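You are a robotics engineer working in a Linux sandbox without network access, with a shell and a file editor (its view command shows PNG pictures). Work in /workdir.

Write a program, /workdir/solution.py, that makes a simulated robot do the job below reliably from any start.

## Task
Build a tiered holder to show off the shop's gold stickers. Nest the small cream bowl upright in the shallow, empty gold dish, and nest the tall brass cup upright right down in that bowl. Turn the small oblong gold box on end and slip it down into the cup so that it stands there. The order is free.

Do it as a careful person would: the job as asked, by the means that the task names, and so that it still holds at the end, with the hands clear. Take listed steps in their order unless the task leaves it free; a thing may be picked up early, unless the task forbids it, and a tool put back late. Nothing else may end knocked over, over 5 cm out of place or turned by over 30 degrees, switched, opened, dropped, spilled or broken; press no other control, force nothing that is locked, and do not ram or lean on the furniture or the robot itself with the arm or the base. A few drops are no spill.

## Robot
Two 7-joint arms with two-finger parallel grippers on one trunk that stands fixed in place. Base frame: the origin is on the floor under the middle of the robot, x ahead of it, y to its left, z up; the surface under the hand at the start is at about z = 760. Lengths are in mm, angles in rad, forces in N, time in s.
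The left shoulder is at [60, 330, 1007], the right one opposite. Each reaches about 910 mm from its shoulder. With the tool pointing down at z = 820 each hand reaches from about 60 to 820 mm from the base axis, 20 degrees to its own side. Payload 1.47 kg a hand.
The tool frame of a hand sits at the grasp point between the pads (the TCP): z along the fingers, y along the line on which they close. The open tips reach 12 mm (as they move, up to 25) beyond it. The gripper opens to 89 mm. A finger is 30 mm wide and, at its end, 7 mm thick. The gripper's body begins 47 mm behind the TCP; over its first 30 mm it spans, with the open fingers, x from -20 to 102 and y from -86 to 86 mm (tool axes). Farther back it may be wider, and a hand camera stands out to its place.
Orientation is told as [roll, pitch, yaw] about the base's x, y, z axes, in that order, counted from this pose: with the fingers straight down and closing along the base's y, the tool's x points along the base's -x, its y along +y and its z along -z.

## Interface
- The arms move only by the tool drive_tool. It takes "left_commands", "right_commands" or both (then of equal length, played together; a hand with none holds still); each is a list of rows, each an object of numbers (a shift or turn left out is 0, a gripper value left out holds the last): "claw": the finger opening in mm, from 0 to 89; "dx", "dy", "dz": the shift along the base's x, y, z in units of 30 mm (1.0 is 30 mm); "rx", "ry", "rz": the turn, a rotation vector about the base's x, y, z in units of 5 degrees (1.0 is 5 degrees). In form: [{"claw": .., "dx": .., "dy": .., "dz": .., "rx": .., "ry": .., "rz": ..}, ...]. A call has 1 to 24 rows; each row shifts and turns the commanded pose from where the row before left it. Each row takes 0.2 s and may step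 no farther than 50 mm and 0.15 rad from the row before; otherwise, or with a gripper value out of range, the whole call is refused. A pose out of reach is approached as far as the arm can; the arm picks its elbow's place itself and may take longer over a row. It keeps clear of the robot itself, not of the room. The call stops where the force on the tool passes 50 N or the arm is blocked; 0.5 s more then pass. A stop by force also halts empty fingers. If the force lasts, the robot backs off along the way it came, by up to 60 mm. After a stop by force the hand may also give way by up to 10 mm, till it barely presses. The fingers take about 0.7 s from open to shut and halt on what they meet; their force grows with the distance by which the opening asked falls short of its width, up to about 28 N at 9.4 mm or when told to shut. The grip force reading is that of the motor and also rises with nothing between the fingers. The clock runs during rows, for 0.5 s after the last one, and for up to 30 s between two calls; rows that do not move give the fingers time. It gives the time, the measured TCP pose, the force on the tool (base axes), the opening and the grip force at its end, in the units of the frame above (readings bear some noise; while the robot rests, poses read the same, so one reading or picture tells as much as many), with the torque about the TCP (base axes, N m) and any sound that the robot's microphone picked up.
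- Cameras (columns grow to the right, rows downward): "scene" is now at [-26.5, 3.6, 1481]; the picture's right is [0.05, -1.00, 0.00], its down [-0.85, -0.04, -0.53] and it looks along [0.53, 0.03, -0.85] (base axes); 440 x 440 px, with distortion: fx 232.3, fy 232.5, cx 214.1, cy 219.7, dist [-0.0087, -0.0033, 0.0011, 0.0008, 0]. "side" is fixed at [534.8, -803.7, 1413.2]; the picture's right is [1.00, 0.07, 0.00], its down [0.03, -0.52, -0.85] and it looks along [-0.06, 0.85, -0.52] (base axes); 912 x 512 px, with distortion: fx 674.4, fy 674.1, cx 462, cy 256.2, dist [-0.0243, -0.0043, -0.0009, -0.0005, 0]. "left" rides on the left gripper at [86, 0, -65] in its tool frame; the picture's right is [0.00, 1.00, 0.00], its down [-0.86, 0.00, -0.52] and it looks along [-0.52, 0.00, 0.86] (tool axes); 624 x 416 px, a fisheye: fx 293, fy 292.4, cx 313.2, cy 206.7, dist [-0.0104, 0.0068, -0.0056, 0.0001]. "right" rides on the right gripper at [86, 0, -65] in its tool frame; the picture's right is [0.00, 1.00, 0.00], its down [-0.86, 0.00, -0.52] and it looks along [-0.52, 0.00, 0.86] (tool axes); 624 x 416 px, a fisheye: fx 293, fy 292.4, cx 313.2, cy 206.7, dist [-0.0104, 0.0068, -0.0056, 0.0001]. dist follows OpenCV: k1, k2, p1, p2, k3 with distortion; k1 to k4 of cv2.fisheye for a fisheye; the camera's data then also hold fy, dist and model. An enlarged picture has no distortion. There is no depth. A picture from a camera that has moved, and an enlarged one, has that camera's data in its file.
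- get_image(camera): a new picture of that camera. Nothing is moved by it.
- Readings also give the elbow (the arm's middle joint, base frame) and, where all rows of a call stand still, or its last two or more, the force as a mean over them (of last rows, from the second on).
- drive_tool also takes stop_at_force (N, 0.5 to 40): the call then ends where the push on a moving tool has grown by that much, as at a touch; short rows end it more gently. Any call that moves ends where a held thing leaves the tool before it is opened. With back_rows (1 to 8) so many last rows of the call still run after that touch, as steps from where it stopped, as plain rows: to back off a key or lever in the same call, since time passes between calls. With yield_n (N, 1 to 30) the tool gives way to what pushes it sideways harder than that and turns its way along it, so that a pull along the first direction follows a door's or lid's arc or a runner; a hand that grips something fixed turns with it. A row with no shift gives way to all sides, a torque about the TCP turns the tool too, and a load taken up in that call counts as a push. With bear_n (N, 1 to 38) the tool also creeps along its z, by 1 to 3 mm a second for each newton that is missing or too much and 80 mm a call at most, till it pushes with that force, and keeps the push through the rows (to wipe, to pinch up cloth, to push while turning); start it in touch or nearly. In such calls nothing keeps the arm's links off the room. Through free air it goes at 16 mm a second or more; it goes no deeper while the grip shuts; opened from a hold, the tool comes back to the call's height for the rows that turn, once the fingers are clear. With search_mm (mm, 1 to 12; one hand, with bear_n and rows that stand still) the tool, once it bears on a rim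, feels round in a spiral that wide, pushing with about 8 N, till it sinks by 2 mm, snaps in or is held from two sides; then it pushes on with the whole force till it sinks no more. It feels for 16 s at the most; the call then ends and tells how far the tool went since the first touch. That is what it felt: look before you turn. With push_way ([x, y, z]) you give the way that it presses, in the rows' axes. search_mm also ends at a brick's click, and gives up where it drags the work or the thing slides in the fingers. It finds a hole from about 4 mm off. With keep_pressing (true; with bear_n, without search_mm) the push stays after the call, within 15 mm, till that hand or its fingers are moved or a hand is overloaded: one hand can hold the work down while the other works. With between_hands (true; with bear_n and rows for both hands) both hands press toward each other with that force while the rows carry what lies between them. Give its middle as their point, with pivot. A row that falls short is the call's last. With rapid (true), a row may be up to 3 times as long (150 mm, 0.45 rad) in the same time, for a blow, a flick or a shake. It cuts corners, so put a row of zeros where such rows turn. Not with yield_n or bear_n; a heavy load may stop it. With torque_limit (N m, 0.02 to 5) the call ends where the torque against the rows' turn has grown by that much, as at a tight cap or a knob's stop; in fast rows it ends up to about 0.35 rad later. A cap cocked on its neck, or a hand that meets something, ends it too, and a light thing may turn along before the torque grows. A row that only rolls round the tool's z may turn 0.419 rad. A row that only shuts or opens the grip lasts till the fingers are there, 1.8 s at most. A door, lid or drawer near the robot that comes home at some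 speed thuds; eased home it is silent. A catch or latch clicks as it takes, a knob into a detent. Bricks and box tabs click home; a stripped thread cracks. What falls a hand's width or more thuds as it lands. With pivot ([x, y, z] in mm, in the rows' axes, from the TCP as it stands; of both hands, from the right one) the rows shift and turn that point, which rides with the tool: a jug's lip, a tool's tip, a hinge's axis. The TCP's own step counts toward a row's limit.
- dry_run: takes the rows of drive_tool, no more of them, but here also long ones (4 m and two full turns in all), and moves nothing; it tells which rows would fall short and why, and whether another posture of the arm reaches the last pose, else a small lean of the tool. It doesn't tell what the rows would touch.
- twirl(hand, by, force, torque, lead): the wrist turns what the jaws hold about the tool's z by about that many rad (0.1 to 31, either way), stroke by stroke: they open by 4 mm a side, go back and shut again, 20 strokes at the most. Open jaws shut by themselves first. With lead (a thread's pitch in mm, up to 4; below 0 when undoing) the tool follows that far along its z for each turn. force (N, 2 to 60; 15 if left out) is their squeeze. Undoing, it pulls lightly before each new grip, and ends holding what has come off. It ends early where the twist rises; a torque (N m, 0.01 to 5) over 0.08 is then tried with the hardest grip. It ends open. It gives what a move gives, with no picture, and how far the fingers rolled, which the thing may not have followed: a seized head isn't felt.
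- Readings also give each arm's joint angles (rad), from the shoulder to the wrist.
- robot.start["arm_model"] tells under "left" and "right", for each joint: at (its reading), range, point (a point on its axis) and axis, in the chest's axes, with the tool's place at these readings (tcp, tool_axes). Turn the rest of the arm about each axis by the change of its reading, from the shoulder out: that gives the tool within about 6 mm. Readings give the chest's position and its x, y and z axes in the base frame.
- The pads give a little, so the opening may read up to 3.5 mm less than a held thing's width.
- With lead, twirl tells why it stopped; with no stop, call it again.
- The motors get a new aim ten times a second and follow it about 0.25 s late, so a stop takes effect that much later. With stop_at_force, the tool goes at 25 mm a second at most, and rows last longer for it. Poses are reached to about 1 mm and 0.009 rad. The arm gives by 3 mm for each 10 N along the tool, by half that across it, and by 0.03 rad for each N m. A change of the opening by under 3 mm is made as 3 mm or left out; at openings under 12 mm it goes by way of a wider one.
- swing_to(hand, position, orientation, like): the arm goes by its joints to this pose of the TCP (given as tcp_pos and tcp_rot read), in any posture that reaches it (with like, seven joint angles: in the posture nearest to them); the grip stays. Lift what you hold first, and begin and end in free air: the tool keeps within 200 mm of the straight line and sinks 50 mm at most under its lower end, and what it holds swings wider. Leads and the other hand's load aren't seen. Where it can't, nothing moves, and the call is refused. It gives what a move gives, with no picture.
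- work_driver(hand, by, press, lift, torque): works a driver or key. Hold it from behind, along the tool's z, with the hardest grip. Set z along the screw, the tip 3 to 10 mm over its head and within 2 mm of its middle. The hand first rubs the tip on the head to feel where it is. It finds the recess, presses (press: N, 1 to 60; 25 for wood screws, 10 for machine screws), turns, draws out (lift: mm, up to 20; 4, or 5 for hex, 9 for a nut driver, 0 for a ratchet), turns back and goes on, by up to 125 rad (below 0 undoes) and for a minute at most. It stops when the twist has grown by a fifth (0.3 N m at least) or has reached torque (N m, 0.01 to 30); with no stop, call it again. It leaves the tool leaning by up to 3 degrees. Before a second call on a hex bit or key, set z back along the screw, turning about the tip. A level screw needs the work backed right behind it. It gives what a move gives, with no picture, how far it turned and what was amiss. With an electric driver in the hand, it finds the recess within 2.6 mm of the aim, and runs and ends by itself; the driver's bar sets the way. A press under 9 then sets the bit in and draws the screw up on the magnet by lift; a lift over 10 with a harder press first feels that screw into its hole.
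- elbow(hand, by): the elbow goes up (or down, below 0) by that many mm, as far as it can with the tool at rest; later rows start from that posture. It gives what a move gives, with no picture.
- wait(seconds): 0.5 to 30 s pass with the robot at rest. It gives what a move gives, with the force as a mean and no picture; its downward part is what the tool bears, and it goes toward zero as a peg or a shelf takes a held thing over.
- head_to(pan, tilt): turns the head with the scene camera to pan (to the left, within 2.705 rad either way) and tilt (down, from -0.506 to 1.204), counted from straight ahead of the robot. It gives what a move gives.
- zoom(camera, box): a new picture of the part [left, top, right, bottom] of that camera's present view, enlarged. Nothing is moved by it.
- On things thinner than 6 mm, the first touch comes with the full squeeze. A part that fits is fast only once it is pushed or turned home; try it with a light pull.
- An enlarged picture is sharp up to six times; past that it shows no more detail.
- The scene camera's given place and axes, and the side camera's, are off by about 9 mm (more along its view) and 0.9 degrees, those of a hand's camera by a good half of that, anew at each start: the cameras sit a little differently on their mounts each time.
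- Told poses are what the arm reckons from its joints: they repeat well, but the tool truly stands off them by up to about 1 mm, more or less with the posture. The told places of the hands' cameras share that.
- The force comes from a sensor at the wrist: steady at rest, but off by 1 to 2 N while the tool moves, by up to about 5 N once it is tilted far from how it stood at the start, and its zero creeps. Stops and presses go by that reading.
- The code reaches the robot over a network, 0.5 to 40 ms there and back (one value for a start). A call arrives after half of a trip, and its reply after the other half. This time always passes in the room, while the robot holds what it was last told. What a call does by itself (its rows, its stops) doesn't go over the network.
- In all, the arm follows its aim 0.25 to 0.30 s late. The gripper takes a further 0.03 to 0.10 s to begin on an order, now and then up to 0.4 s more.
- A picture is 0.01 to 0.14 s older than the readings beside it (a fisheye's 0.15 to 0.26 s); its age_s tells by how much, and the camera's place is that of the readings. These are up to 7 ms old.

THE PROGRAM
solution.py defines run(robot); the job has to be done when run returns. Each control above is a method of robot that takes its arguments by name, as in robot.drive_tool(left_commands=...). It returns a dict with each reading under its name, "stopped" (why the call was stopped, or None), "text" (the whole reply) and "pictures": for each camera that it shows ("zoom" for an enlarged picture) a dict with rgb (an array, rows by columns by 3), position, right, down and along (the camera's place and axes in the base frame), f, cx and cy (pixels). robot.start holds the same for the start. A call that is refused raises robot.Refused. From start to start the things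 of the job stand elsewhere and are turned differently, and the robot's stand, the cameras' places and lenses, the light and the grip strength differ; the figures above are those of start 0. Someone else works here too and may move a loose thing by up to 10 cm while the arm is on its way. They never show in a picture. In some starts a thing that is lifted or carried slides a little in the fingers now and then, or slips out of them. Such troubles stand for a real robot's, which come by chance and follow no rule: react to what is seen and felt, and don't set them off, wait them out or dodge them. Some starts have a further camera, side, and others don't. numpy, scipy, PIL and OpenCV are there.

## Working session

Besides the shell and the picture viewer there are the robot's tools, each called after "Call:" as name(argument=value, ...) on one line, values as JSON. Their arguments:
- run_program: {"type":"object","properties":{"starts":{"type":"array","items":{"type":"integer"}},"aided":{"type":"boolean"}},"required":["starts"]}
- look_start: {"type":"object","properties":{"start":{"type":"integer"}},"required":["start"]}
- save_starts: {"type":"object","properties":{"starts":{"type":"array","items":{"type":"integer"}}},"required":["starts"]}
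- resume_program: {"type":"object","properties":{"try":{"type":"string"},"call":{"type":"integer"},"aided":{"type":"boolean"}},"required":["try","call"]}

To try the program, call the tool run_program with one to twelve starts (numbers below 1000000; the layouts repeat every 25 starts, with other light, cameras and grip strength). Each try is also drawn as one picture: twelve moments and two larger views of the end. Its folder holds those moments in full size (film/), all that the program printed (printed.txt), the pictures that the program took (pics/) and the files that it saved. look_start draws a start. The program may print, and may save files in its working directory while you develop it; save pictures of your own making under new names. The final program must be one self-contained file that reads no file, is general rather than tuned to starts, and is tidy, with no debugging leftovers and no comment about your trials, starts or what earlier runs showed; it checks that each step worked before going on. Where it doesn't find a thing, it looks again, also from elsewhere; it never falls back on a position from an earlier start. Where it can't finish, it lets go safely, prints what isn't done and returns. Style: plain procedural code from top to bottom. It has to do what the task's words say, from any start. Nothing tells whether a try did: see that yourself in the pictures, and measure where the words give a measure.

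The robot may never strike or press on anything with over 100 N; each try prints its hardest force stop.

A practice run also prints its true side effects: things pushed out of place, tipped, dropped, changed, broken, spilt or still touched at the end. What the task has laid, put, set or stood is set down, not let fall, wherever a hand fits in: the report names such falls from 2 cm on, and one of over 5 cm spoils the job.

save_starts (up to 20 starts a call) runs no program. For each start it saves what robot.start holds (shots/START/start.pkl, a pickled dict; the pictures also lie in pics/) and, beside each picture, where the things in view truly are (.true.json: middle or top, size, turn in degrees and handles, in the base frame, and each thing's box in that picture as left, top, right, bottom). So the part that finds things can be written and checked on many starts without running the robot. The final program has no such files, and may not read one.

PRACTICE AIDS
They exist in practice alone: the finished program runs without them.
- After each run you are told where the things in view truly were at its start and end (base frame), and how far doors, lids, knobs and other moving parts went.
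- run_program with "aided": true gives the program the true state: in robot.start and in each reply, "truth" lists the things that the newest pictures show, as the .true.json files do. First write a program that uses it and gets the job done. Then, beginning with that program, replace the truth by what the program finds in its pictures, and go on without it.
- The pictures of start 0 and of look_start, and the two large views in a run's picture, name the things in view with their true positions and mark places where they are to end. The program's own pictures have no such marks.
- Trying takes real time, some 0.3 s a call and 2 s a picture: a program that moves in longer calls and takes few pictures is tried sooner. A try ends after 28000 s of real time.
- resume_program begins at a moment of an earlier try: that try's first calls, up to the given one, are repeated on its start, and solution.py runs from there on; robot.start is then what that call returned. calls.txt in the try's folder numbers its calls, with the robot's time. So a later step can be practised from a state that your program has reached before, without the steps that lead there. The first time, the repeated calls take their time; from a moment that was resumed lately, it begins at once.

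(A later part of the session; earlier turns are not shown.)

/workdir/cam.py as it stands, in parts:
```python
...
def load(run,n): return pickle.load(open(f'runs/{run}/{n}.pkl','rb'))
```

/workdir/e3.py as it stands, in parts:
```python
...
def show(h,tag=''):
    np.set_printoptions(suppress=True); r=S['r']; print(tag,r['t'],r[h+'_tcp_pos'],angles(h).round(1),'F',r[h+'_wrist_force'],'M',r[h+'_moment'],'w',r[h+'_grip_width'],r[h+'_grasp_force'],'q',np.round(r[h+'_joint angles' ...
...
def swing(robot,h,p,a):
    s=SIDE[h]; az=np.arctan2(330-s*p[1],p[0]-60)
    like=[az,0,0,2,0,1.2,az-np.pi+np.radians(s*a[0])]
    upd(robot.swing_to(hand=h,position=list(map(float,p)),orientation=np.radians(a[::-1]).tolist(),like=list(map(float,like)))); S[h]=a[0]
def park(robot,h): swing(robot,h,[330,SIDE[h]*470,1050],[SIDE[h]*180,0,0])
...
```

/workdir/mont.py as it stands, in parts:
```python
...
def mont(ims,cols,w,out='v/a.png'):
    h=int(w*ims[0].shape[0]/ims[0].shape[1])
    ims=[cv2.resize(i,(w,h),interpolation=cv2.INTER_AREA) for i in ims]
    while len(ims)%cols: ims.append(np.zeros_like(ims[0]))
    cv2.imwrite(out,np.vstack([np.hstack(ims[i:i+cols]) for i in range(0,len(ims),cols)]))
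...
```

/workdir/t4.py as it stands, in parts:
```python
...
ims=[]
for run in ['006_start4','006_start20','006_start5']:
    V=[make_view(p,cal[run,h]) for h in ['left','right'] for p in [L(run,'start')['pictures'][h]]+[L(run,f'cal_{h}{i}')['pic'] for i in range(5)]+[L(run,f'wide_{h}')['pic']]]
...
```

View /workdir/v/a.png

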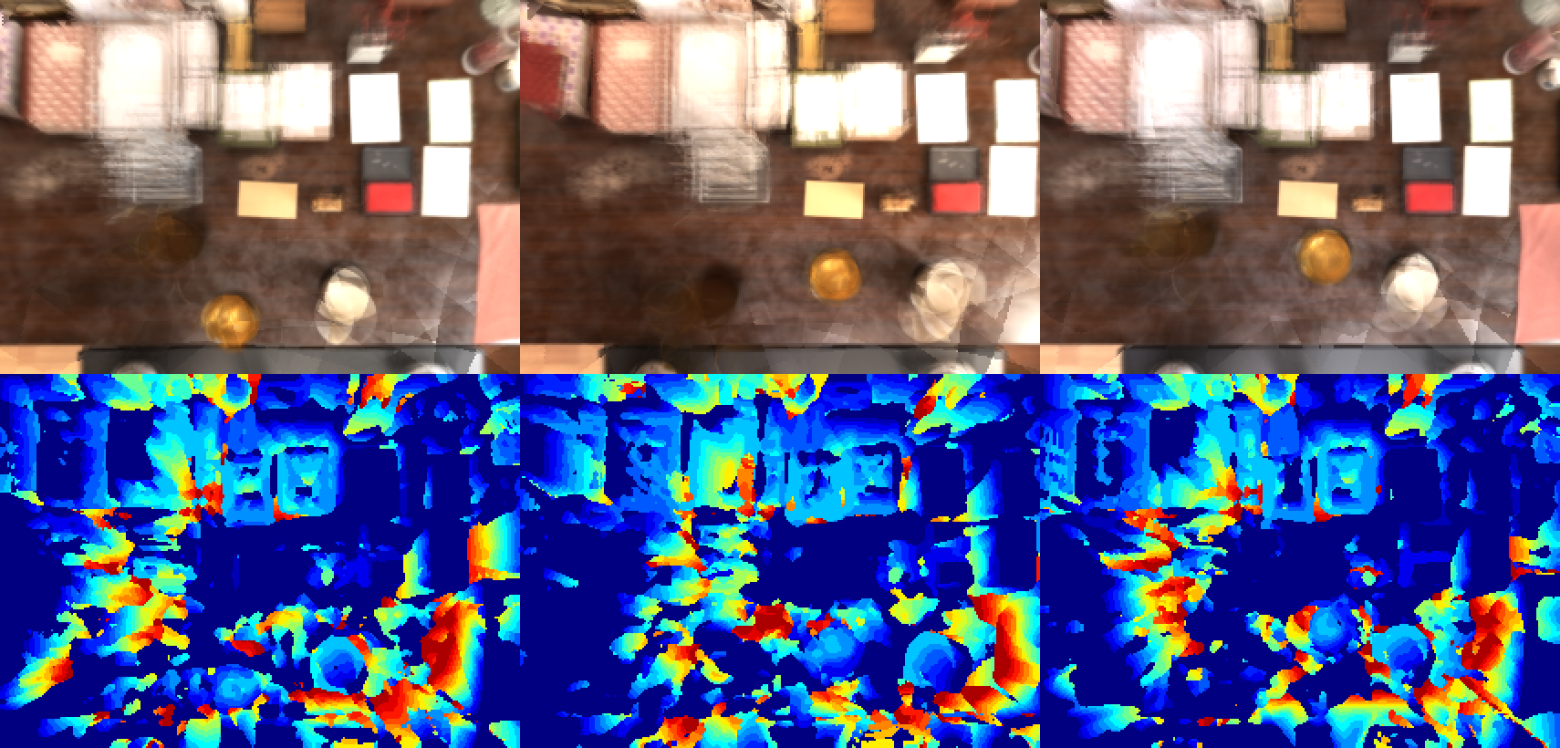

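```bash
cd /workdir; cat > vis.py <<'E'
import cv2
import numpy as np
from scipy import ndimage
from scipy.optimize import least_squares
from scipy.spatial.transform import Rotation

# Lengths are in mm. Hand attitudes are [yaw, pitch, roll] in degrees.
TABLE = 760.0
UP = np.array([0.0, 0.0, 1.0])
DOWN = np.diag([-1.0, 1.0, -1.0])
CAMERA = np.array([86.0, 0.0, -65.0])
DESK = (120.0, 960.0, -620.0, 660.0)

# The round things: radius of the rim's middle, height, radius of the foot.
RADIUS = {"dish": 53.7, "bowl": 54.0, "cup": 42.0}
HEIGHT = {"dish": 17.0, "bowl": 48.0, "cup": 100.0}
FOOT = {"dish": 28.0, "bowl": 36.0, "cup": 43.0}
BOX = np.array([100.0, 38.0, 31.0])


# ---------------------------------------------------------------- geometry

def unit(v):
    v = np.asarray(v, float)
    return v / (np.linalg.norm(v, axis=-1, keepdims=True) + 1e-12)


def turn(vector):
    return Rotation.from_rotvec(vector).as_matrix()


def apart(a, b):
    """Level distance between two points."""
    return float(np.hypot(a[0] - b[0], a[1] - b[1]))


def angle_between(a, b):
    return float(np.degrees(np.arccos(np.clip(unit(a) @ unit(b), -1, 1))))


def heading(degrees):
    return np.array([np.cos(np.radians(degrees)), np.sin(np.radians(degrees)), 0.0])


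def at_height(point, z):
    return np.array([point[0], point[1], z], float)


def circle(radius, z=0.0, count=90):
    a = np.arange(count) * 2 * np.pi / count
    return np.column_stack([radius * np.cos(a), radius * np.sin(a), np.full(count, z)])


def cuboid(low, high):
    return np.array([[x, y, z] for x in (low[0], high[0]) for y in (low[1], high[1]) for z in (low[2], high[2])], float)


def plane(area, z, step):
    """Points of a level grid over area (x0, x1, y0, y1); its rows run along x."""
    x, y = np.meshgrid(np.arange(area[0], area[1], step), np.arange(area[2], area[3], step), indexing="ij")
    return np.stack([x, y, np.full(x.shape, float(z))], -1)


def around(point, reach):
    return point[0] - reach, point[0] + reach, point[1] - reach, point[1] + reach


def make_thing(kind, centre, axes=np.eye(3)):
    """A round thing is told by the middle of its rim and its z axis, the box by its middle and its edges."""
    return {"kind": kind, "centre": np.array(centre, float), "axes": np.array(axes, float), "support": 0.0}


def outline(thing):
    """Points whose hull holds the thing."""
    kind = thing["kind"]
    if kind == "box":
        points = cuboid(-BOX / 2, BOX / 2)
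    else:
        points = np.vstack([circle(RADIUS[kind] + 1, 0, 24), circle(FOOT[kind], -HEIGHT[kind], 24),
                            circle(0.7 * RADIUS[kind] + 0.3 * FOOT[kind] + 1, -0.6 * HEIGHT[kind], 24)])
    return thing["centre"] + points @ thing["axes"].T


def lean(thing):
    """Degrees by which a round thing's axis, or the box's length, is off upright."""
    if thing["kind"] == "box":
        return float(np.degrees(np.arccos(min(1.0, abs(thing["axes"][2, 0])))))
    return angle_between(thing["axes"][:, 2], UP)


def hand_parts(opening):
    """Convex pieces of the fingers, their links and the gripper's body, in tool axes."""
    inner, tip = opening / 2, 24.5 - 12 * max(0.0, (opening - 35) / 54) ** 2
    parts = [cuboid([-21, -53, -90], [21, 53, -47])]
    for side in ([1, 1, 1], [1, -1, 1]):
        parts.append(side * cuboid([-15, inner, tip - 42], [15, inner + 8, tip]))
        parts.append(side * cuboid([-7, inner, tip - 42], [7, inner + 15, tip - 8]))
        parts.append(side * np.vstack([cuboid([-12, inner + 2, tip - 50], [12, inner + 17, tip - 40]),
                                       cuboid([-12, 0.5 * inner + 6, -55], [12, 0.8 * inner + 53, -42])]))
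    return parts


# ---------------------------------------------------------------- cameras

def make_view(picture, error=np.zeros(6)):
    """A picture with its camera; error is how the camera is shifted and turned on its mount."""
    axes = np.column_stack([picture["right"], picture["down"], picture["along"]])
    return {"picture": picture, "position": picture["position"] + axes @ error[:3], "axes": axes @ turn(error[3:])}


def project(view, points):
    """Pixel places of base-frame points in a hand camera's fisheye picture."""
    picture = view["picture"]
    x, y, z = np.moveaxis((points - view["position"]) @ view["axes"], -1, 0)
    k = picture["dist"]
    r = np.hypot(x, y) + 1e-9
    t = np.minimum(np.arctan2(r, z), 1.5)
    t2 = t * t
    scale = t * (1 + t2 * (k[0] + t2 * (k[1] + t2 * (k[2] + t2 * k[3])))) / r
    return np.stack([picture["cx"] + picture["f"] * x * scale, picture["cy"] + picture["fy"] * y * scale], -1)


def sample(image, pixels):
    pixels = pixels.astype(np.float32)
    return cv2.remap(image, pixels[..., 0], pixels[..., 1], cv2.INTER_LINEAR)


def without(view, points, margin=3):
    """The view with the hull of these points masked out."""
    hull = cv2.convexHull(np.round(project(view, points)).astype(np.int32))
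    mask = view["mask"].copy()
    cv2.fillConvexPoly(mask, hull, 0)
    cv2.polylines(mask, [hull], True, 0, 2 * margin)
    return {**view, "mask": mask}


def hand_view(picture, error, position, axes, opening, margin=4):
    """A hand camera's view in log colours, with the dark corners and the hand itself masked out."""
    view = make_view(picture, error)
    rgb = picture["rgb"].astype(np.float32)
    view["log"] = np.log(cv2.GaussianBlur(rgb, (0, 0), 0.7) + 10)
    v, u = np.mgrid[:rgb.shape[0], :rgb.shape[1]]
    mask = (np.hypot(u - picture["cx"], v - picture["cy"]) < 1.02 * picture["f"]).astype(np.uint8)
    view["mask"] = cv2.erode(mask, np.ones((5, 5)), borderValue=0)
    for part in hand_parts(opening):
        view = without(view, position + part @ axes.T, margin)
    slopes = np.hypot(*np.gradient(view["log"], axis=(0, 1)))
    view["grain"] = float(np.percentile(np.linalg.norm(slopes, axis=-1)[view["mask"] > 0], 30))
    return view


def calibrate(views):
    """How a hand camera really sits on its mount, from features that several of its views share."""
    sift = cv2.SIFT_create(2500, contrastThreshold=0.02)
    grid = plane((350, 1000, -600, 600), TABLE + 25, 1.0)
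    found = []
    for view in views:
        pixels = project(view, grid)
        grey = sample(cv2.cvtColor(view["picture"]["rgb"], cv2.COLOR_RGB2GRAY), pixels)
        keys, descriptors = sift.detectAndCompute(grey, cv2.erode(sample(view["mask"], pixels), np.ones((9, 9))))
        found.append(([grid[0, 0] + [k.pt[1], k.pt[0], 0] for k in keys], descriptors))
    index, rays = [], []
    for i, (places_i, descriptors_i) in enumerate(found):
        for j, (places_j, descriptors_j) in enumerate(found[:i]):
            if min(len(places_i), len(places_j)) < 2 or np.linalg.norm(views[i]["position"] - views[j]["position"]) < 40:
                continue
            for best, second in cv2.BFMatcher().knnMatch(descriptors_i, descriptors_j, k=2):
                a, b = places_i[best.queryIdx], places_j[best.trainIdx]
                if best.distance < 0.72 * second.distance and apart(a, b) < 120:
                    index.append((i, j))
                    rays.append([(p - views[n]["position"]) @ views[n]["axes"] for p, n in ((a, i), (b, j))])
    if len(index) < 40:
        return np.zeros(6), 0
    index, rays = np.array(index), unit(rays)
    spread = np.array([4, 4, 4, 0.008, 0.008, 0.008])

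    def misses(x):
        moved = [make_view(view["picture"], x * spread) for view in views]
        origins = np.array([view["position"] for view in moved])[index]
        ways = np.einsum("npij,npj->npi", np.array([view["axes"] for view in moved])[index], rays)
        sides = np.cross(unit(origins[:, 1] - origins[:, 0])[:, None], ways)
        gaps = np.sum(sides[:, 0] * ways[:, 1], -1) / np.sqrt(np.sum(sides**2, (1, 2)) / 2)
        return np.r_[300 * gaps, 1.5 * x]

    x = np.zeros(6)
    for scale in (4.0, 1.5, 0.7):
        x = least_squares(misses, x, loss="cauchy", f_scale=scale).x
    return x * spread, int(np.sum(np.abs(misses(x)[:-6]) < 1))


# ---------------------------------------------------------------- finding things

def edge_field(view, grid):
    """Edges as seen on a plane, as complex numbers of twice their normal's angle, and where the view shows it."""
    pixels = project(view, grid)
    seen = cv2.erode(sample(view["mask"], pixels), np.ones((3, 3))).astype(np.float32)
    per_cell = np.sqrt(np.sum(np.gradient(pixels, axis=0) ** 2 + np.gradient(pixels, axis=1) ** 2, -1) / 2)
    gx, gy = np.gradient(sample(view["log"], pixels), axis=(0, 1))
    field = np.sum((gx + 1j * gy) ** 2, -1) / (np.sum(gx**2 + gy**2, -1) + (3 * view["grain"] * per_cell) ** 2 + 1e-9)
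    return field * seen, seen


def correlate(field, kernel):
    return (cv2.filter2D(field.real.astype(np.float32), -1, kernel.real.astype(np.float32), borderType=cv2.BORDER_CONSTANT)
            + cv2.filter2D(field.imag.astype(np.float32), -1, kernel.imag.astype(np.float32), borderType=cv2.BORDER_CONSTANT))


def peaks(score, count, gap):
    score = score.copy()
    for _ in range(count):
        i, j = np.unravel_index(np.argmax(score), score.shape)
        yield i, j, float(score[i, j])
        score[max(0, i - gap):i + gap + 1, max(0, j - gap):j + gap + 1] = -1


def search_rims(views, kind, area, heights, count=4, step=2.0):
    """Likely places of a level rim of this kind, best first."""
    radius = RADIUS[kind]
    half = int(radius / step) + 4
    offsets = step * (np.arange(-half, half + 1)[:, None] + 1j * np.arange(-half, half + 1))
    band = np.exp(-0.5 * ((np.abs(offsets) - radius) / 1.8) ** 2)
    band /= band.sum()
    scores = []
    for z in heights:
        grid = plane(area, z, step)
        field, seen = map(sum, zip(*[edge_field(view, grid) for view in views]))
        weight = np.maximum(seen, 1)
        shown = correlate(seen / weight + 0j, band + 0j)
        scores.append(correlate(field / weight, band * np.exp(2j * np.angle(offsets))) / np.maximum(shown, 0.6))
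    best = np.argmax(scores, 0)
    return [dict(make_thing(kind, at_height(grid[i, j], heights[best[i, j]])), score=score)
            for i, j, score in peaks(np.max(scores, 0), count, 8)]


def search_boxes(views, area, poses, count=5, step=2.0):
    """Likely poses of the box, best first; poses lists (its upright edge, the height of its top face)."""
    half = int(56 / step)
    offsets = step * (np.arange(-half, half + 1)[:, None] + 1j * np.arange(-half, half + 1))
    found = []
    for upright, z in poses:
        grid = plane(area, z, step)
        field, seen = map(sum, zip(*[edge_field(view, grid) for view in views]))
        field /= np.maximum(seen, 1)
        first, second = [n for n in range(3) if n != upright]
        length, width = BOX[first] / 2, BOX[second] / 2
        yaws = np.arange(0, 180, 4 if upright else 6)
        scores = []
        for yaw in np.radians(yaws):
            local = offsets * np.exp(-1j * yaw)
            sides = []
            for along, across, reach, offset, normal in ((local.real, local.imag, length, width, -1),
                                                         (local.imag, local.real, width, length, 1)):
                for sign in (1, -1):
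                    band = np.exp(-0.5 * ((across - sign * offset) / 1.6) ** 2) * (np.abs(along) < reach - 2)
                    sides.append(correlate(field, band / band.sum() * normal * np.exp(2j * yaw)))
            scores.append(0.5 * np.mean(sides, 0) + 0.5 * np.min(sides, 0))
        best = np.argmax(scores, 0)
        for i, j, score in peaks(np.max(scores, 0), count, 5):
            axes = np.zeros((3, 3))
            axes[:, first], axes[:, upright] = heading(yaws[best[i, j]]), UP
            axes[:, second] = np.cross(axes[:, (second + 1) % 3], axes[:, (second + 2) % 3])
            found.append(dict(make_thing("box", grid[i, j] - UP * BOX[upright] / 2, axes), score=score))
    return sorted(found, key=lambda thing: -thing["score"])[:count]


def model_edges(thing, view):
    """Points and tangents, in the thing's own axes, of the edges that this view should show."""
    if thing["kind"] != "box":
        points = circle(RADIUS[thing["kind"]])
        return points, unit(np.cross(UP, points))
    eye = (view["position"] - thing["centre"]) @ thing["axes"]
    points, tangents = [], []
    for n in range(3):
        a, b = (n + 1) % 3, (n + 2) % 3
        for sign_a, sign_b in ((1, 1), (1, -1), (-1, 1), (-1, -1)):
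            if max(sign_a * eye[a] - BOX[a] / 2, sign_b * eye[b] - BOX[b] / 2) > 0.1 * np.linalg.norm(eye):
                for along in np.arange(3 - BOX[n] / 2, BOX[n] / 2 - 2, 3.0):
                    point = np.zeros(3)
                    point[[n, a, b]] = along, sign_a * BOX[a] / 2, sign_b * BOX[b] / 2
                    points.append(point)
                    tangents.append(np.eye(3)[n])
    return np.array(points), np.array(tangents)


def edge_profiles(view, points, tangents, offsets):
    """Strength of edges that run along the model's edge, at pixel offsets to its side."""
    pixels = project(view, points)
    ways = project(view, points + tangents) - pixels
    normals = unit(ways) @ [[0, 1], [-1, 0]]
    line = pixels[:, None] + offsets[:, None] * normals[:, None]
    across = sum(sample(view["log"], line + normals[:, None] * 0.7 + s * unit(ways)[:, None])
                 - sample(view["log"], line - normals[:, None] * 0.7 + s * unit(ways)[:, None]) for s in (-1.3, 0, 1.3)) / 4.2
    along = (sample(view["log"], line + unit(ways)[:, None]) - sample(view["log"], line - unit(ways)[:, None])) / 2
    across, along = np.linalg.norm(across, axis=-1), np.linalg.norm(along, axis=-1)
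    strength = np.maximum(across - 1.5 * along - view["grain"], 0) * sample(view["mask"], line)
    seen = sample(view["mask"], pixels[:, None])[:, 0] > 0
    return pixels, normals, strength * seen[:, None], seen


def fit(thing, views, play=(10, 10, 10, 10, 10, 10), frame=np.eye(3), reach=5.0):
    """Draw the thing's edges onto those in the views. play: how far (mm, degrees) it may shift and turn in frame."""
    spread = np.r_[play[:3], np.radians(play[3:])].astype(float)
    offsets = np.arange(-3 * reach - 2, 3 * reach + 2.1, 0.5)

    def posed(x):
        step = x * spread
        return make_thing(thing["kind"], thing["centre"] + frame @ step[:3], turn(frame @ step[3:]) @ thing["axes"])

    x = np.zeros(6)
    for window in np.r_[np.geomspace(reach, 1.3, 10), [1.3] * 4]:
        now, nudged = posed(x), [posed(x + 1e-3 * e) for e in np.eye(6)]
        normal, right, backed, shown, total = np.eye(6), -x, 0.0, 0, 0
        for view in views:
            points, tangents = model_edges(now, view)
            pixels, normals, strength, seen = edge_profiles(
                view, now["centre"] + points @ now["axes"].T, tangents @ now["axes"].T, offsets)
            slopes = np.column_stack([np.sum((project(view, n["centre"] + points @ n["axes"].T) - pixels) * normals, 1)
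                                      for n in nudged]) / 1e-3
            width = window if thing["kind"] == "box" else max(window, 1.3 * view["picture"]["f"]
                                                              / np.linalg.norm(now["centre"] - view["position"]))
            near = np.exp(-0.5 * (offsets / width) ** 2)
            pull = strength / (strength + 0.15) * near
            weight = pull.sum(1) / (pull.sum(1) + 0.06 * near.sum())
            shift = pull @ offsets / (pull.sum(1) + 1e-9)
            normal += 0.3 * (slopes.T * weight) @ slopes
            right += 0.3 * (slopes.T * weight) @ (1.5 * shift)
            close = np.abs(offsets) <= 1.3 * width
            backed += np.sum(strength[:, close].max(1) > 2.5 * view["grain"])
            shown, total = shown + seen.sum(), total + len(seen)
        x = x + np.linalg.solve(normal, right)
    return dict(posed(x), support=backed / max(shown, 0.25 * total), shown=shown / total)


def colour_of(thing, view):
    """Brightness, warmth (red over blue) and yellowness (green over red) of the thing's top, against the picture's middle."""
    if thing["kind"] == "box":
        upright = np.argmax(np.abs(thing["axes"][2]))
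        points = np.stack(np.meshgrid(*[[np.sign(thing["axes"][2, n]) * BOX[n] / 2] if n == upright
                                        else np.linspace(-0.38, 0.38, 9) * BOX[n] for n in range(3)]), -1).reshape(-1, 3)
    else:
        points = np.vstack([circle(share * RADIUS[thing["kind"]], 0, 30) for share in (0.35, 0.6, 0.75, 0.87)])
    pixels = project(view, thing["centre"] + points @ thing["axes"].T)[:, None]
    seen = sample(view["mask"], pixels)[:, 0] > 0
    if seen.sum() < 0.3 * len(seen):
        return None
    red, green, blue = sample(view["log"], pixels)[seen, 0].T
    return np.median([(red + green) / 2, red - blue, green - red], 1)
E
cat > ev.py <<'E'
from vis import *; from mont import *; import pickle,time,glob
np.set_printoptions(precision=1,suppress=True,linewidth=170)
cal=pickle.load(open('cal.pkl','rb'))
RUNS=['005_start1']+['006_start%d'%s for s in (2,4,5,13,16,20)]
NAME={'dish':'coin dish','bowl':'small bowl','cup':'brass cup','box':'gold sticker box'}
def tool(r,h): return np.array(r[h+'_tcp_pos']),Rotation.from_euler('xyz',r[h+'_tcp_rot']).as_matrix()@DOWN
def V(run,n):
    d=L(run,n); r=d['r']; h=min(['left','right'],key=lambda h:np.linalg.norm(d['pic']['position']-r[h+'_tcp_pos']))
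    v=hand_view(d['pic'],cal[run,h],*tool(r,h),r[h+'_grip_width']); v['T']=d['T']; v['tool']=tool(r,h); return v
def true(v,k):
    t=v['T'][NAME[k]]; c=np.array(t['centre'])
    return c if k=='box' else at_height(c,t['foot_top_z'][1])
def draw(v,things,gamma=0.75):
    im=(255*(v['picture']['rgb'][:,:,::-1]/255)**gamma).astype('uint8').copy()
    im[v['mask']==0]//=2; im[v['mask']==0,0]+=70
    for t in things:
        p,_=model_edges(t,v)
        for q in project(v,t['centre']+p@t['axes'].T)[::2]: cv2.circle(im,tuple(np.round(q*4).astype(int)),4,(0,255,0),-1,shift=2)
    return im
E
cat > t5.py <<'E'
from ev import *
for k,n in [('dish','dish_over'),('bowl','bowl_over'),('cup','cup_over'),('bowl','stack_over'),('cup','cup_done'),('cup','all_done')]:
  print(k,n)
  for run in RUNS:
    v=V(run,n); t=true(v,k)
    if apart(t,v['position'])>30: continue
    c=search_rims([v],k,around(t,190),[t[2]]); f=fit(c[0],[v],(10,10,10,1,1,0.01))
    print('  ',[round(x['score'],2) for x in c[:2]],f['centre']-t,'%.2f %.2f g%.3f'%(f['support'],f['shown'],v['grain']),colour_of(f,v).round(2)*10)
E
python3 t5.py
```

```text
dish dish_over
   [0.69, 0.31] [-0.2 -0.8  3.2] 1.00 1.00 g0.021 [48.1 13.4 -4.9]
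   [0.62, 0.31] [ 0.9 -0.5  4. ] 1.00 1.00 g0.024 [45.8 13.3 -4.9]
   [0.56, 0.22] [-1.3  1.5  4.3] 1.00 1.00 g0.032 [47.8 13.7 -4.6]
   [0.65, 0.6] [ 0.6 -0.3  4. ] 1.00 1.00 g0.023 [47.3 12.  -4.1]
   [0.64, 0.34] [0.7 0.5 4.5] 1.00 1.00 g0.020 [49.2 14.7 -5.3]
   [0.63, 0.33] [0.1 0.1 4.3] 1.00 1.00 g0.023 [47.1 12.8 -4.5]
   [0.66, 0.32] [ 0.4 -0.3  3. ] 1.00 1.00 g0.022 [47.5 14.1 -4.9]
bowl bowl_over
   [0.66, 0.65] [118.8 198.3 -26.5] 1.00 1.00 g0.015 [48.6 13.9 -5.1]
   [0.71, 0.46] [ 0.3 -1.   8. ] 1.00 1.00 g0.021 [49.8  4.4 -2.1]
   [0.54, 0.29] [-0.7  1.3  8.4] 0.89 1.00 g0.027 [52.9  3.3 -1.2]
   [0.59, 0.58] [ 0.8 -0.3  7.8] 0.97 1.00 g0.018 [54.3  2.  -0.8]
   [0.7, 0.46] [0.4 0.4 7.9] 1.00 1.00 g0.017 [50.6  5.3 -2.4]
   [0.63, 0.5] [-0.4 -0.   8.2] 0.98 1.00 g0.020 [50.8  3.9 -1.7]
   [0.65, 0.5] [ 0.5 -0.6  7. ] 0.99 1.00 g0.019 [52.9  3.8 -1.5]
cup cup_over
   [0.58, 0.47] [ 1.3 -0.4  2.3] 1.00 1.00 g0.036 [41.6 11.6 -5. ]
   [0.64, 0.59] [ -24.  -164.3   11. ] 0.96 1.00 g0.034 [50.3  4.9 -2.4]
   [0.67, 0.53] [ 1.4 -0.4  1.3] 1.00 1.00 g0.030 [39.4 12.  -4.9]
   [0.61, 0.26] [0.4 0.1 3. ] 1.00 1.00 g0.035 [41.6 11.6 -4.8]
   [0.7, 0.6] [121.8 -29.6  13.1] 1.00 0.52 g0.021 [50.5  4.2 -1.9]
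   [0.73, 0.61] [-163.3  -25.4   -7.2] 0.98 0.63 g0.026 [46.4  1.9 -1.1]
   [0.59, 0.51] [ 1.8 -0.4  1.6] 1.00 1.00 g0.036 [41.6 12.1 -5.1]
bowl stack_over
   [0.54, 0.3] [ 0.4 -0.7  6.3] 0.97 1.00 g0.032 [49.2  4.2 -2.2]
   [0.62, 0.31] [-1.4 -1.3  7.2] 1.00 1.00 g0.027 [50.3  4.6 -2.2]
   [0.57, 0.27] [ 0.2 -0.5  8. ] 0.97 1.00 g0.023 [50.8  3.6 -1.4]
   [0.55, 0.3] [-0.1  0.2  8.4] 0.91 1.00 g0.029 [51.1  3.  -1.4]
   [0.6, 0.27] [-0.7 -0.6  7.1] 0.99 1.00 g0.025 [48.5  5.  -2.4]
   [0.57, 0.28] [-0.5 -1.   6.3] 0.97 1.00 g0.025 [49.8  3.7 -1.7]
   [0.58, 0.25] [1.2 0.  6.4] 0.98 1.00 g0.031 [52.   4.2 -1.9]
cup cup_done
   [0.6, 0.31] [-0.   0.2  0.4] 1.00 1.00 g0.036 [42.5 11.5 -4.8]
   [0.58, 0.39] [-0.7 -1.5  0.3] 1.00 1.00 g0.032 [39.1 11.9 -5.1]
   [0.7, 0.46] [-0.2 -0.5  1.6] 1.00 1.00 g0.023 [46.2 11.5 -4.5]
   [0.57, 0.32] [-1.  -0.5  1.5] 1.00 1.00 g0.026 [44.7 11.6 -4.7]
   [0.61, 0.35] [-1.7 -1.1  0.5] 1.00 1.00 g0.027 [41.4 11.  -4.4]
   [0.6, 0.31] [ 0.3  0.5 -0.3] 1.00 1.00 g0.035 [41.2 11.8 -5. ]
cup all_done
   [0.67, 0.29] [-0.9 -0.5  1. ] 1.00 1.00 g0.024 [44.8 11.8 -4.8]
   [0.73, 0.44] [ 0.3  0.6 -0.9] 1.00 1.00 g0.025 [41.3 12.7 -5.2]
   [0.66, 0.5] [-0.7 -0.2  1.8] 1.00 1.00 g0.023 [43.6 11.9 -4.7]
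   [0.59, 0.35] [-1.4  0.8  0.3] 1.00 1.00 g0.026 [41.7 13.  -5. ]
   [0.56, 0.31] [-1.3 -1.2  1.5] 1.00 1.00 g0.027 [41.1 12.1 -4.7]
   [0.72, 0.41] [-0.3  0.4  0.3] 1.00 1.00 g0.024 [44.6 12.6 -5. ]
```

```bash
cd /workdir; sed -i 's/RADIUS = {.*/RADIUS = {"dish": 54.6, "bowl": 55.6, "cup": 42.3}/' vis.py; cat > t6.py <<'E'
from ev import *
rng=np.random.default_rng(0); ims=[]
def rep(f,t): return '%s lean%.1f s%.2f v%.2f'%(f['centre']-t,lean(f),f['support'],f['shown'])
for k,a,b,tk in [('bowl','bowl_over','bowl_pre1','dish'),('cup','cup_over','cup_pre1','bowl')]:
  print(k)
  for run in RUNS:
    v=V(run,a); w=V(run,b); t=true(v,k)
    f=fit(make_thing(k,t+rng.normal(0,2,3)),[v,w])
    if run=='006_start5' and k=='cup': continue
    h=V(run,k+'_above'); th=true(h,k); g=fit(make_thing(k,th+rng.normal(0,2,3)),[h],(5,5,5,5,5,5),reach=8)
    u=without(h,outline(g)); tt=true(h,tk); q=fit(make_thing(tk,tt+rng.normal(0,2,3)),[u],(10,10,.5,.5,.5,1))
    print('  2view',rep(f,t),'| held',rep(g,th),'| target',rep(q,tt))
    if run in RUNS[1:4]+RUNS[5:6]: ims+=[draw(u,[g,q])]
mont(ims,4,390)
E
python3 t6.py; cat > t7.py <<'E'
from ev import *
for run in RUNS:
    vs=[V(run,f'cal_{h}{i}') for h in ['left','right'] for i in (3,4)]
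    t=true(vs[0],'box'); t0=time.time()
    c=search_boxes(vs,DESK,[(2,TABLE+31)],4); t0=time.time()-t0
    print(run,round(t0,1),[(round(x['score'],2),(x['centre']-t)[:2].round().tolist()) for x in c[:3]])
    v,w=V(run,'box_over'),V(run,'box_pre'); f=fit(c[0],[v,w])
    print('    ',f['centre']-t,'yaw %.1f'%np.degrees(np.arctan(f['axes'][1,0]/f['axes'][0,0])),'%.1f %.1f s%.2f'%(lean(f),angle_between(f['axes'][:,2],UP),f['support']),colour_of(f,v)*10)
    h=V(run,'box_held'); th=true(h,'box'); g=fit(dict(f,centre=th+[2,0,2]),[h],(8,1,8,1,8,1),reach=8)
    print('     held',g['centre']-th,'%.1f s%.2f'%(lean(g),g['support']))
    if run==RUNS[0]: continue
    v,w=V(run,'box_end'),V(run,'box_pre2'); t=true(v,'box'); c=search_boxes([v,w],around(t,150),[(0,TABLE+100)],4); f=fit(c[0],[v,w])
    h=V(run,'box_above'); th=true(h,'box'); g=fit(dict(f,centre=th+[2,0,2]),[h],(8,1,8,1,8,1),reach=8)
    print('     stand',[round(x['score'],2) for x in c[:2]],f['centre']-t,'%.1f s%.2f'%(lean(f),f['support']),colour_of(f,v)*10,'held',g['centre']-th,'%.1f s%.2f'%(lean(g),g['support']))
E
python3 t7.py
```

```text
bowl
  2view [-0.4 -0.8  0.3] lean0.4 s0.98 v0.94 | held [-0.5  0.6  0.1] lean0.7 s1.00 v0.69 | target [-0.1  0.1 -1.4] lean0.1 s1.00 v0.47
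  2view [-0.1  0.6  3.3] lean5.5 s0.53 v0.95 | held [-1.5  1.3 -0.1] lean1.1 s1.00 v0.64 | target [ 0.5 -0.3 -0.9] lean0.1 s1.00 v0.47
  2view [-0.5  0.5  0.8] lean1.2 s0.94 v0.93 | held [-0.7  0.2  1.5] lean0.9 s0.98 v0.67 | target [-1.1  1.  -1.4] lean0.1 s1.00 v0.47
  2view [ 0.7 -0.6  1.1] lean0.8 s0.98 v0.94 | held [0.4 0.  0.5] lean1.0 s1.00 v0.69 | target [ 0.9 -0.1  0.6] lean0.1 s1.00 v0.44
  2view [ 0.6 -0.2  0.5] lean0.8 s1.00 v0.94 | held [-0.9  0.8  0.2] lean1.5 s1.00 v0.71 | target [1.1 0.2 0.3] lean0.2 s1.00 v0.43
  2view [-0.1  0.2  0.9] lean0.2 s0.99 v0.94 | held [-0.3  1.1  1.2] lean1.7 s1.00 v0.66 | target [0.9 0.2 1.2] lean0.1 s1.00 v0.48
  2view [ 0.1 -1.2 -0.1] lean0.6 s0.99 v0.94 | held [ 0.2 -0.8  0. ] lean0.8 s1.00 v0.68 | target [ 1.1 -1.5  2.7] lean0.5 s1.00 v0.47
cup
  2view [ 1.3 -0.5 -0.6] lean0.2 s1.00 v0.93 | held [ 0.7 -0.3 -1.2] lean0.2 s1.00 v0.54 | target [0.8 0.6 1.2] lean0.1 s1.00 v0.56
  2view [-0.1 -1.6 -0.4] lean0.5 s1.00 v0.93 | held [-0.8 -1.4 -0.6] lean0.8 s0.98 v0.58 | target [-0.7 -0.1  0.4] lean0.0 s1.00 v0.54
  2view [ 0.9 -0.7 -1. ] lean1.8 s1.00 v0.93 | held [-0.6 -2.3 -2.2] lean0.6 s0.96 v0.58 | target [1.2 1.3 3.1] lean0.1 s0.98 v0.58
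  2view [-1.  -0.6  0.1] lean0.1 s1.00 v0.93 | held [-1.3 -1.7  0.1] lean0.2 s0.96 v0.58 | target [0.  1.  1.9] lean0.1 s1.00 v0.56
  2view [-1.6 -2.7  1. ] lean18.6 s0.56 v1.00 | held [-1.  -1.8 -0.4] lean0.7 s1.00 v0.56 | target [-0.1 -0.3 -1. ] lean0.0 s1.00 v0.53
  2view [ 1.3 -0.5 -0.8] lean1.6 s1.00 v0.93 | held [ 0.5 -1.3 -2.9] lean0.1 s1.00 v0.54 | target [1.4 1.6 2. ] lean0.1 s1.00 v0.56
005_start1 6.4 [(0.7, [-1.0, -1.0]), (0.38, [57.0, -79.0]), (0.37, [-15.0, 367.0])]
     [-1.  -0.9  2. ] yaw -1.9 89.2 0.8 s1.00 [48.7  9.5 -4.1]
     held [ 0.7  0.1 -3.9] 84.7 s0.77
006_start2 5.5 [(0.68, [-1.0, -1.0]), (0.49, [57.0, -81.0]), (0.46, [71.0, -81.0])]
     [-0.4  0.4  3.5] yaw -1.7 89.1 1.7 s1.00 [49.8  9.4 -3.7]
     held [ 1.6  1.1 -3. ] 87.3 s0.81
     stand [0.72, 0.19] [-0.8  0.1 -0.6] 0.9 s0.98 [51.3  9.1 -3.4] held [ 0.  -0.1  0.5] 0.8 s1.00
006_start4 5.5 [(0.67, [1.0, 1.0]), (0.48, [59.0, -81.0]), (0.47, [71.0, -81.0])]
     [0.4 1.2 3.7] yaw -1.8 89.1 0.9 s1.00 [48.7  9.1 -3.6]
     held [ 2.9  1.1 -6.1] 81.9 s0.77
     stand [0.68, 0.29] [-2.1 -0.2 -1.1] 0.9 s0.96 [52.3  8.6 -2.7] held [3.1 1.1 7.7] 2.7 s0.76
006_start5 6.0 [(0.72, [1.0, 1.0]), (0.5, [59.0, -83.0]), (0.46, [71.0, -83.0])]
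     [-0.8  0.4  3.8] yaw -2.0 89.3 0.7 s1.00 [48.2  8.9 -3.7]
     held [ 1.3  0.6 -3.7] 83.2 s0.68
     stand [0.64, 0.19] [-1.6  0.9  0.2] 1.2 s0.93 [52.3  7.5 -2.4] held [-0.9  0.7 -0.1] 0.7 s0.84
006_start13 7.2 [(0.71, [-1.0, 1.0]), (0.46, [57.0, -81.0]), (0.43, [71.0, -81.0])]
     [-1.6 -0.7  2.9] yaw -2.0 89.0 1.1 s1.00 [51.   9.8 -3.8]
     held [ 1.4  0.2 -6.1] 82.6 s0.70
     stand [0.74, 0.2] [-2.6 -0.2 -0.3] 1.2 s0.95 [50.9  9.5 -3.6] held [-2.4 -0.4 -1.1] 0.3 s0.97
006_start16 6.2 [(0.64, [-1.0, -1.0]), (0.5, [57.0, -85.0]), (0.46, [71.0, -83.0])]
     [-1.7 -1.8  2.4] yaw -2.1 89.1 1.1 s1.00 [49.4  8.2 -3.2]
     held [-1.2 -0.3 18.5] 64.3 s0.82
     stand [0.65, 0.27] [-0.9 -0.9  0. ] 0.4 s0.99 [50.   9.3 -3.5] held [-1.9 -0.8 -0.1] 0.5 s0.88
006_start20 6.8 [(0.6, [1.0, -1.0]), (0.5, [57.0, -79.0]), (0.48, [71.0, -79.0])]
     [-0.9  0.5  2. ] yaw -1.7 89.4 1.2 s1.00 [50.6 10.1 -3.7]
     held [ 0.6  0.1 -3.5] 87.8 s0.93
     stand [0.64, 0.19] [-1.2  0.2 -0.8] 0.7 s0.99 [52.5  8.9 -2.8] held [-1.1 -0.5 -1. ] 0.8 s0.95
```

View /workdir/v/a.png

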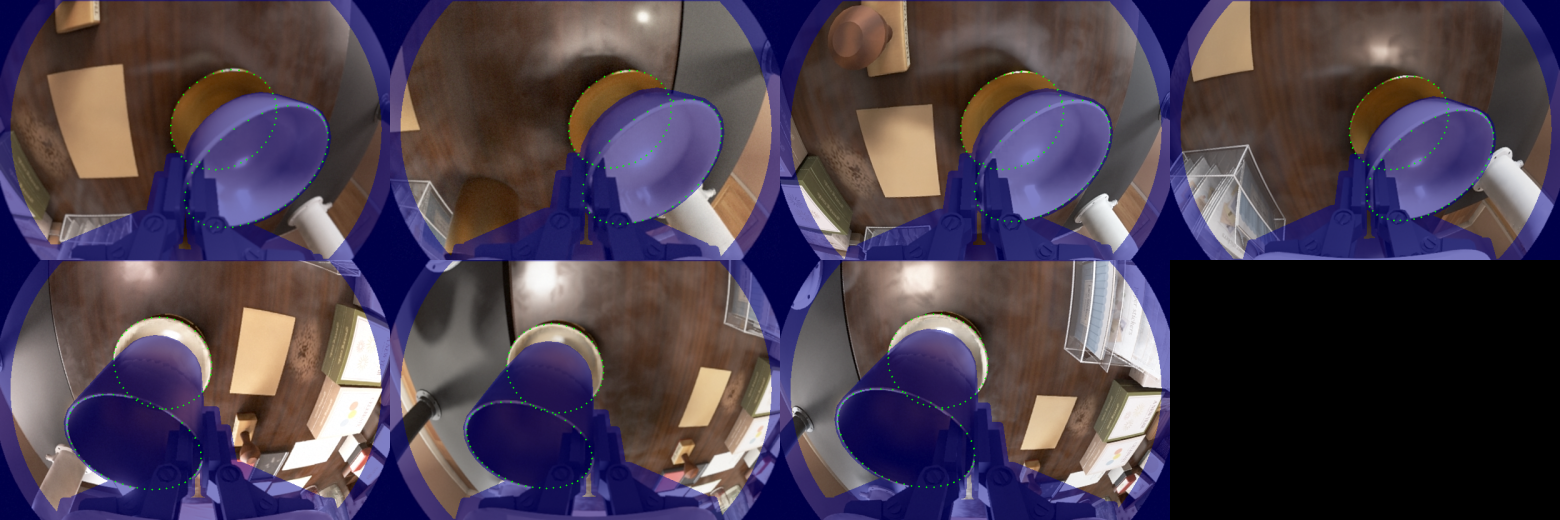

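```bash
cd /workdir; cat > t8.py <<'E'
from ev import *
for run,k in [('006_start2','bowl'),('006_start16','cup')]: print([true(V(run,k+n),k) for n in ['_over','_pre0','_pre1']])
ims=[]
for run in RUNS[3:6]:
    h=V(run,'box_held'); th=true(h,'box'); print(h['T'][NAME['box']])
    t=make_thing('box',th,turn([0,0,np.radians(-2)])); g=fit(t,[h],(8,1,8,1,8,1),reach=8)
    ims+=[draw(h,[t])[60:,170:470],draw(h,[g])[60:,170:470]]
mont(ims,6,300)
# size of the top face on the plane of its true height
for run in RUNS:
    v=V(run,'box_pre'); t=true(v,'box'); A=turn([0,0,np.radians(-2)]); s=np.arange(-60,60,.1); out=[]
    for ax,o in ((0,12),(1,35)):
        P=at_height(t,791)+s[:,None,None]*A[:,ax]+np.linspace(-o,o,15)[None,:,None]*A[:,1-ax]
        pr=np.median(sample(v['picture']['rgb'].astype('f'),project(v,P))[...,0],1); g=ndimage.gaussian_filter1d(pr,3,order=1)
        c=BOX[ax]/2; m=np.abs(np.abs(s)-c)<4
        a,b=s[np.argmax(g*m*(s<0))],s[np.argmin(g*m*(s>0))]; out+=[b-a,(a+b)/2]
    print(np.array(out))
E
python3 t8.py
```

```text
[array([ 346., -238.,  809.]), array([ 255., -223.,  809.]), array([ 255., -223.,  809.])]
[array([305., 366., 860.]), array([249., 312., 860.]), array([249., 312., 860.])]
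{'name': 'gold sticker box', 'centre': [793.0, 83.0, 845.0], 'size': [38.0, 100.0, 31.0], 'yaw': -92.0, 'tilt': 0, 'foot_top_z': [830.0, 861.0]}
{'name': 'gold sticker box', 'centre': [791.0, 83.0, 846.0], 'size': [38.0, 100.0, 31.0], 'yaw': -92.0, 'tilt': 0, 'foot_top_z': [830.0, 861.0]}
{'name': 'gold sticker box', 'centre': [793.0, 84.0, 845.0], 'size': [38.0, 100.0, 31.0], 'yaw': -92.0, 'tilt': 0, 'foot_top_z': [830.0, 861.0]}
[99.8 -0.7 38.3 -0.8]
[100.7  -0.   38.5   0.3]
[100.7   0.9  38.4   1.3]
[101.   -0.6  38.7   0.5]
[100.5  -1.2  38.3  -0.8]
[99.9 -1.3 38.2 -2. ]
[99.9 -0.4 38.   0.5]
```

View /workdir/v/a.png

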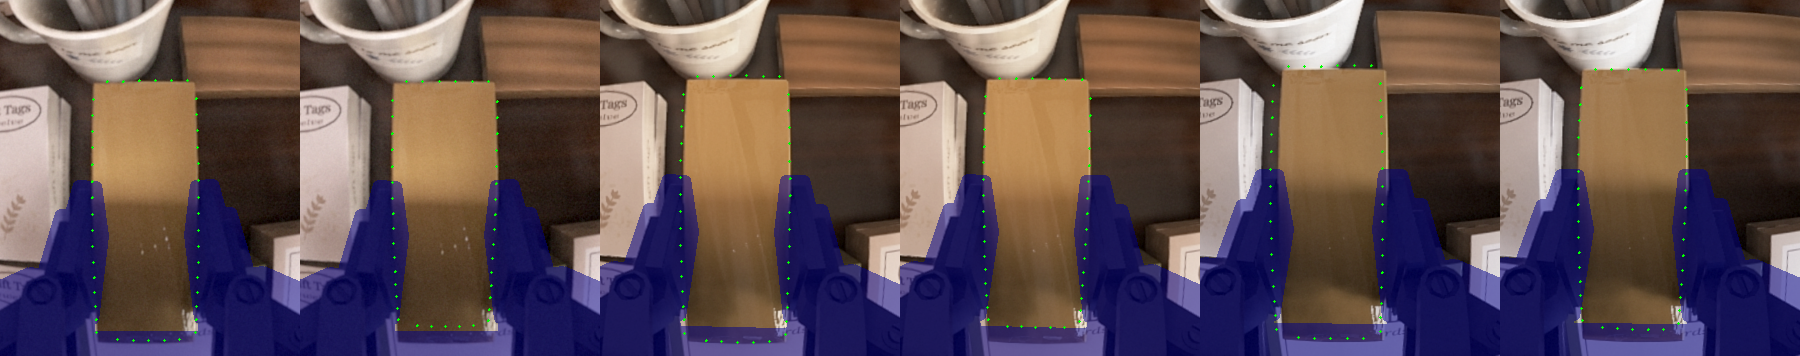

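```bash
cd /workdir; python3 - <<'E'
s=open('vis.py').read()
s=s.replace("parts = [cuboid([-21, -53, -90], [21, 53, -47])]","parts = [cuboid([-17, -53, -90], [17, 53, -51])]")
s=s.replace("BOX = np.array([100.0, 38.0, 31.0])","BOX = np.array([100.4, 38.4, 31.0])")
old=s[s.index('    if thing["kind"] != "box":\n        points = circle'):s.index('    points, tangents = [], []\n    for n in range(3):')]
new='''    kind = thing["kind"]
    eye = (view["position"] - thing["centre"]) @ thing["axes"]
    if kind != "box":
        points = circle(RADIUS[kind])
        if kind == "cup" and np.hypot(eye[0], eye[1]) > 1.4 * FOOT[kind]:
            foot = circle(FOOT[kind], -HEIGHT[kind])
            facing = [ring[:, :2] @ eye[:2] > FOOT[kind] ** 2 for ring in (points, foot)]
            points = np.vstack([points[facing[0] | (eye[2] > 0)], foot[facing[1] | (eye[2] < -HEIGHT[kind])]])
            bearing, spread = np.arctan2(eye[1], eye[0]), np.arccos(FOOT[kind] / np.hypot(eye[0], eye[1]))
            sides = [FOOT[kind] * heading(np.degrees(bearing + sign * spread)) - UP * depth
                     for sign in (1, -1) for depth in np.arange(6, HEIGHT[kind] - 4, 4.0)]
            return np.vstack([points, sides]), np.vstack([unit(np.cross(UP, points)), [UP] * len(sides)])
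        return points, unit(np.cross(UP, points))
'''
s=s.replace(old,new)
s+='''

def map_desk(views):
    """Height above the table of whatever stands on it, in cells of MAP_STEP over DESK."""
    def seen_on(z):
        pixels = [project(view, plane(DESK, z, MAP_STEP)) for view in views]
        return (np.array([sample(image, p) for image, p in zip(images, pixels)]),
                np.array([sample(view["mask"], p) for view, p in zip(views, pixels)], np.float32))

    images = [cv2.GaussianBlur(view["log"], (0, 0), 0.8) for view in views]
    colours, shown = seen_on(TABLE)
    colours = np.ma.masked_where(np.repeat(shown[..., None] == 0, 3, -1), colours)
    exposures = np.ma.median((colours - np.ma.median(colours, 0)).reshape(len(views), -1, 3), 1).filled(0)
    images = [image - exposure.astype(np.float32) for image, exposure in zip(images, exposures)]
    ordered = np.sort((colours - exposures[:, None, None]).mean(-1).filled(np.inf), 0)
    count = shown.sum(0).astype(int)
    shade = np.take_along_axis(ordered, (count // 3)[None], 0)[0]
    covered = (shade > np.percentile(shade[count > 0], 25) + 0.7) & (count > 1)
    covered = ndimage.binary_closing(ndimage.binary_opening(covered), iterations=3)
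    levels = np.arange(0, 140, 8.0)
    costs = []
    for level in levels:
        colours, shown = seen_on(TABLE + level)
        weights = shown
        for _ in range(3):
            mean = (colours * weights[..., None]).sum(0) / (weights.sum(0)[..., None] + 1e-6)
            gaps = np.abs(colours - mean).mean(-1)
            weights = shown / (gaps + 0.05)
        cost = ((np.minimum(gaps, 0.35) * shown).sum(0) + 0.5) / (shown.sum(0) + 1.5)
        costs.append(cv2.GaussianBlur(cost, (0, 0), 1.5) + 0.0001 * level)
    return ndimage.median_filter(levels[np.argmin(costs, 0)], 3) * covered, covered, shade
'''
s=s.replace("DESK = (120.0, 960.0, -620.0, 660.0)","DESK = (120.0, 960.0, -620.0, 660.0)\nMAP_STEP = 5.0")
open('vis.py','w').write(s)
E
python3 t6.py | tail -7; sed -i 's/search_boxes(vs,DESK/search_boxes(vs,around(t,100)/' t7.py; python3 t7.py | grep -v start | cut -c1-120; cp v/a.png v/b.png
cat > t9.py <<'E'
from ev import *
ims=[]
for run in ['006_start4','006_start20','006_start5','006_start2']:
    vs=[V(run,n) for h in ['left','right'] for n in [f'cal_{h}{i}' for i in range(5)]+[f'wide_{h}']]+[V(run,'dish_over')]
    for k in ['dish','bowl','cup','box']:
        vs=[without(v,outline(make_thing(k,true(vs[-1],k))),5) for v in vs]
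    t=time.time(); H,c,sh=map_desk(vs); print(time.time()-t)
    a=cv2.applyColorMap((H*1.8).astype('uint8'),cv2.COLORMAP_JET); a[~c]=0
    ims+=[cv2.applyColorMap(np.clip((sh-3.2)*110,0,255).astype('uint8'),cv2.COLORMAP_VIRIDIS)[::-1,::-1],a[::-1,::-1]]
mont(ims[0::2]+ims[1::2],4,420)
E
python3 -W ignore t9.py
```

```text
cup
  2view [ 1.1 -0.7 -0.8] lean0.3 s0.97 v0.95 | held [ 0.8 -0.2 -1. ] lean0.2 s0.87 v0.70 | target [0.8 0.6 1.2] lean0.1 s1.00 v0.56
  2view [-0.3 -1.8 -0.6] lean0.3 s0.90 v0.95 | held [-0.1 -0.9 -0.1] lean0.3 s0.86 v0.71 | target [-0.7 -0.1  0.4] lean0.0 s1.00 v0.54
  2view [ 0.5 -0.9 -1.4] lean0.4 s0.94 v0.95 | held [ 0.1 -1.5 -1.4] lean0.3 s0.92 v0.71 | target [1.2 1.3 3.1] lean0.1 s1.00 v0.57
  2view [-1.  -0.7 -0.1] lean0.2 s1.00 v0.95 | held [-0.9 -1.4  0.4] lean0.2 s0.90 v0.69 | target [0.  1.  1.9] lean0.1 s1.00 v0.54
  2view [-1.6 -2.7  1. ] lean18.5 s0.56 v1.00 | held [-1.  -1.8 -0.2] lean0.6 s0.87 v0.69 | target [-0.1 -0.3 -1. ] lean0.0 s1.00 v0.54
  2view [ 0.9 -0.6 -1.1] lean0.5 s0.96 v0.95 | held [ 0.9 -1.  -2.5] lean0.4 s0.87 v0.68 | target [1.4 1.6 2. ] lean0.1 s1.00 v0.54
     [-0.9 -1.   1. ] yaw -1.9 89.2 0.8 s1.00 [48.7  9.5 -4.1]
     held [-0.6 -0.8 -0.9] 88.1 s1.00
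     [-0.3  0.4  2.6] yaw -1.7 89.3 1.5 s1.00 [49.8  9.4 -3.7]
     held [ 0.6  0.6 -1.1] 87.8 s0.96
     stand [0.72, 0.19] [-1.   0.1 -0.8] 1.0 s0.98 [51.3  9.1 -3.4] held [-0.5  0.  -0.2] 0.7 s0.97
     [0.5 1.1 2.5] yaw -1.8 89.4 0.6 s1.00 [48.7  9.1 -3.6]
     held [ 0.7  0.4 -1.1] 87.6 s0.98
     stand [0.68, 0.3] [-2.3 -0.2 -1.4] 1.0 s0.96 [52.3  8.7 -2.7] held [2.8 1.1 7.3] 2.7 s0.75
     [-0.7  0.4  2.7] yaw -2.0 89.4 0.6 s1.00 [48.2  8.8 -3.7]
     held [-0.4  0.3  0.5] 87.8 s0.98
     stand [0.65, 0.19] [-1.6  0.9 -0.1] 1.2 s0.93 [52.3  7.5 -2.4] held [-1.   0.7 -0.5] 1.0 s0.86
     [-1.5 -0.7  1.9] yaw -2.0 89.1 0.9 s1.00 [51.   9.8 -3.8]
     held [-0.7  0.5 -1.2] 88.0 s0.96
     stand [0.74, 0.2] [-2.4 -0.2 -0.7] 0.9 s0.96 [50.9  9.5 -3.6] held [-2.8 -0.4 -1.6] 0.3 s0.94
     [-1.6 -1.9  1.4] yaw -2.1 89.4 0.7 s1.00 [49.4  8.2 -3.2]
     held [-1.1 -1.7 -0.9] 87.6 s0.98
     stand [0.66, 0.27] [-1.1 -0.9 -0.3] 0.5 s0.99 [50.   9.3 -3.5] held [-2.4 -0.7 -0.7] 0.6 s0.85
     [-0.8  0.5  1. ] yaw -1.6 89.5 1.1 s1.00 [50.6 10.1 -3.7]
     held [-0.1 -0.3 -2.1] 88.3 s0.98
     stand [0.64, 0.2] [-1.4  0.2 -1.1] 0.8 s0.99 [52.5  8.9 -2.8] held [-1.5 -0.5 -1.3] 0.8 s0.96
2.728728771209717
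2.5292580127716064
2.490546703338623
2.159114122390747
```

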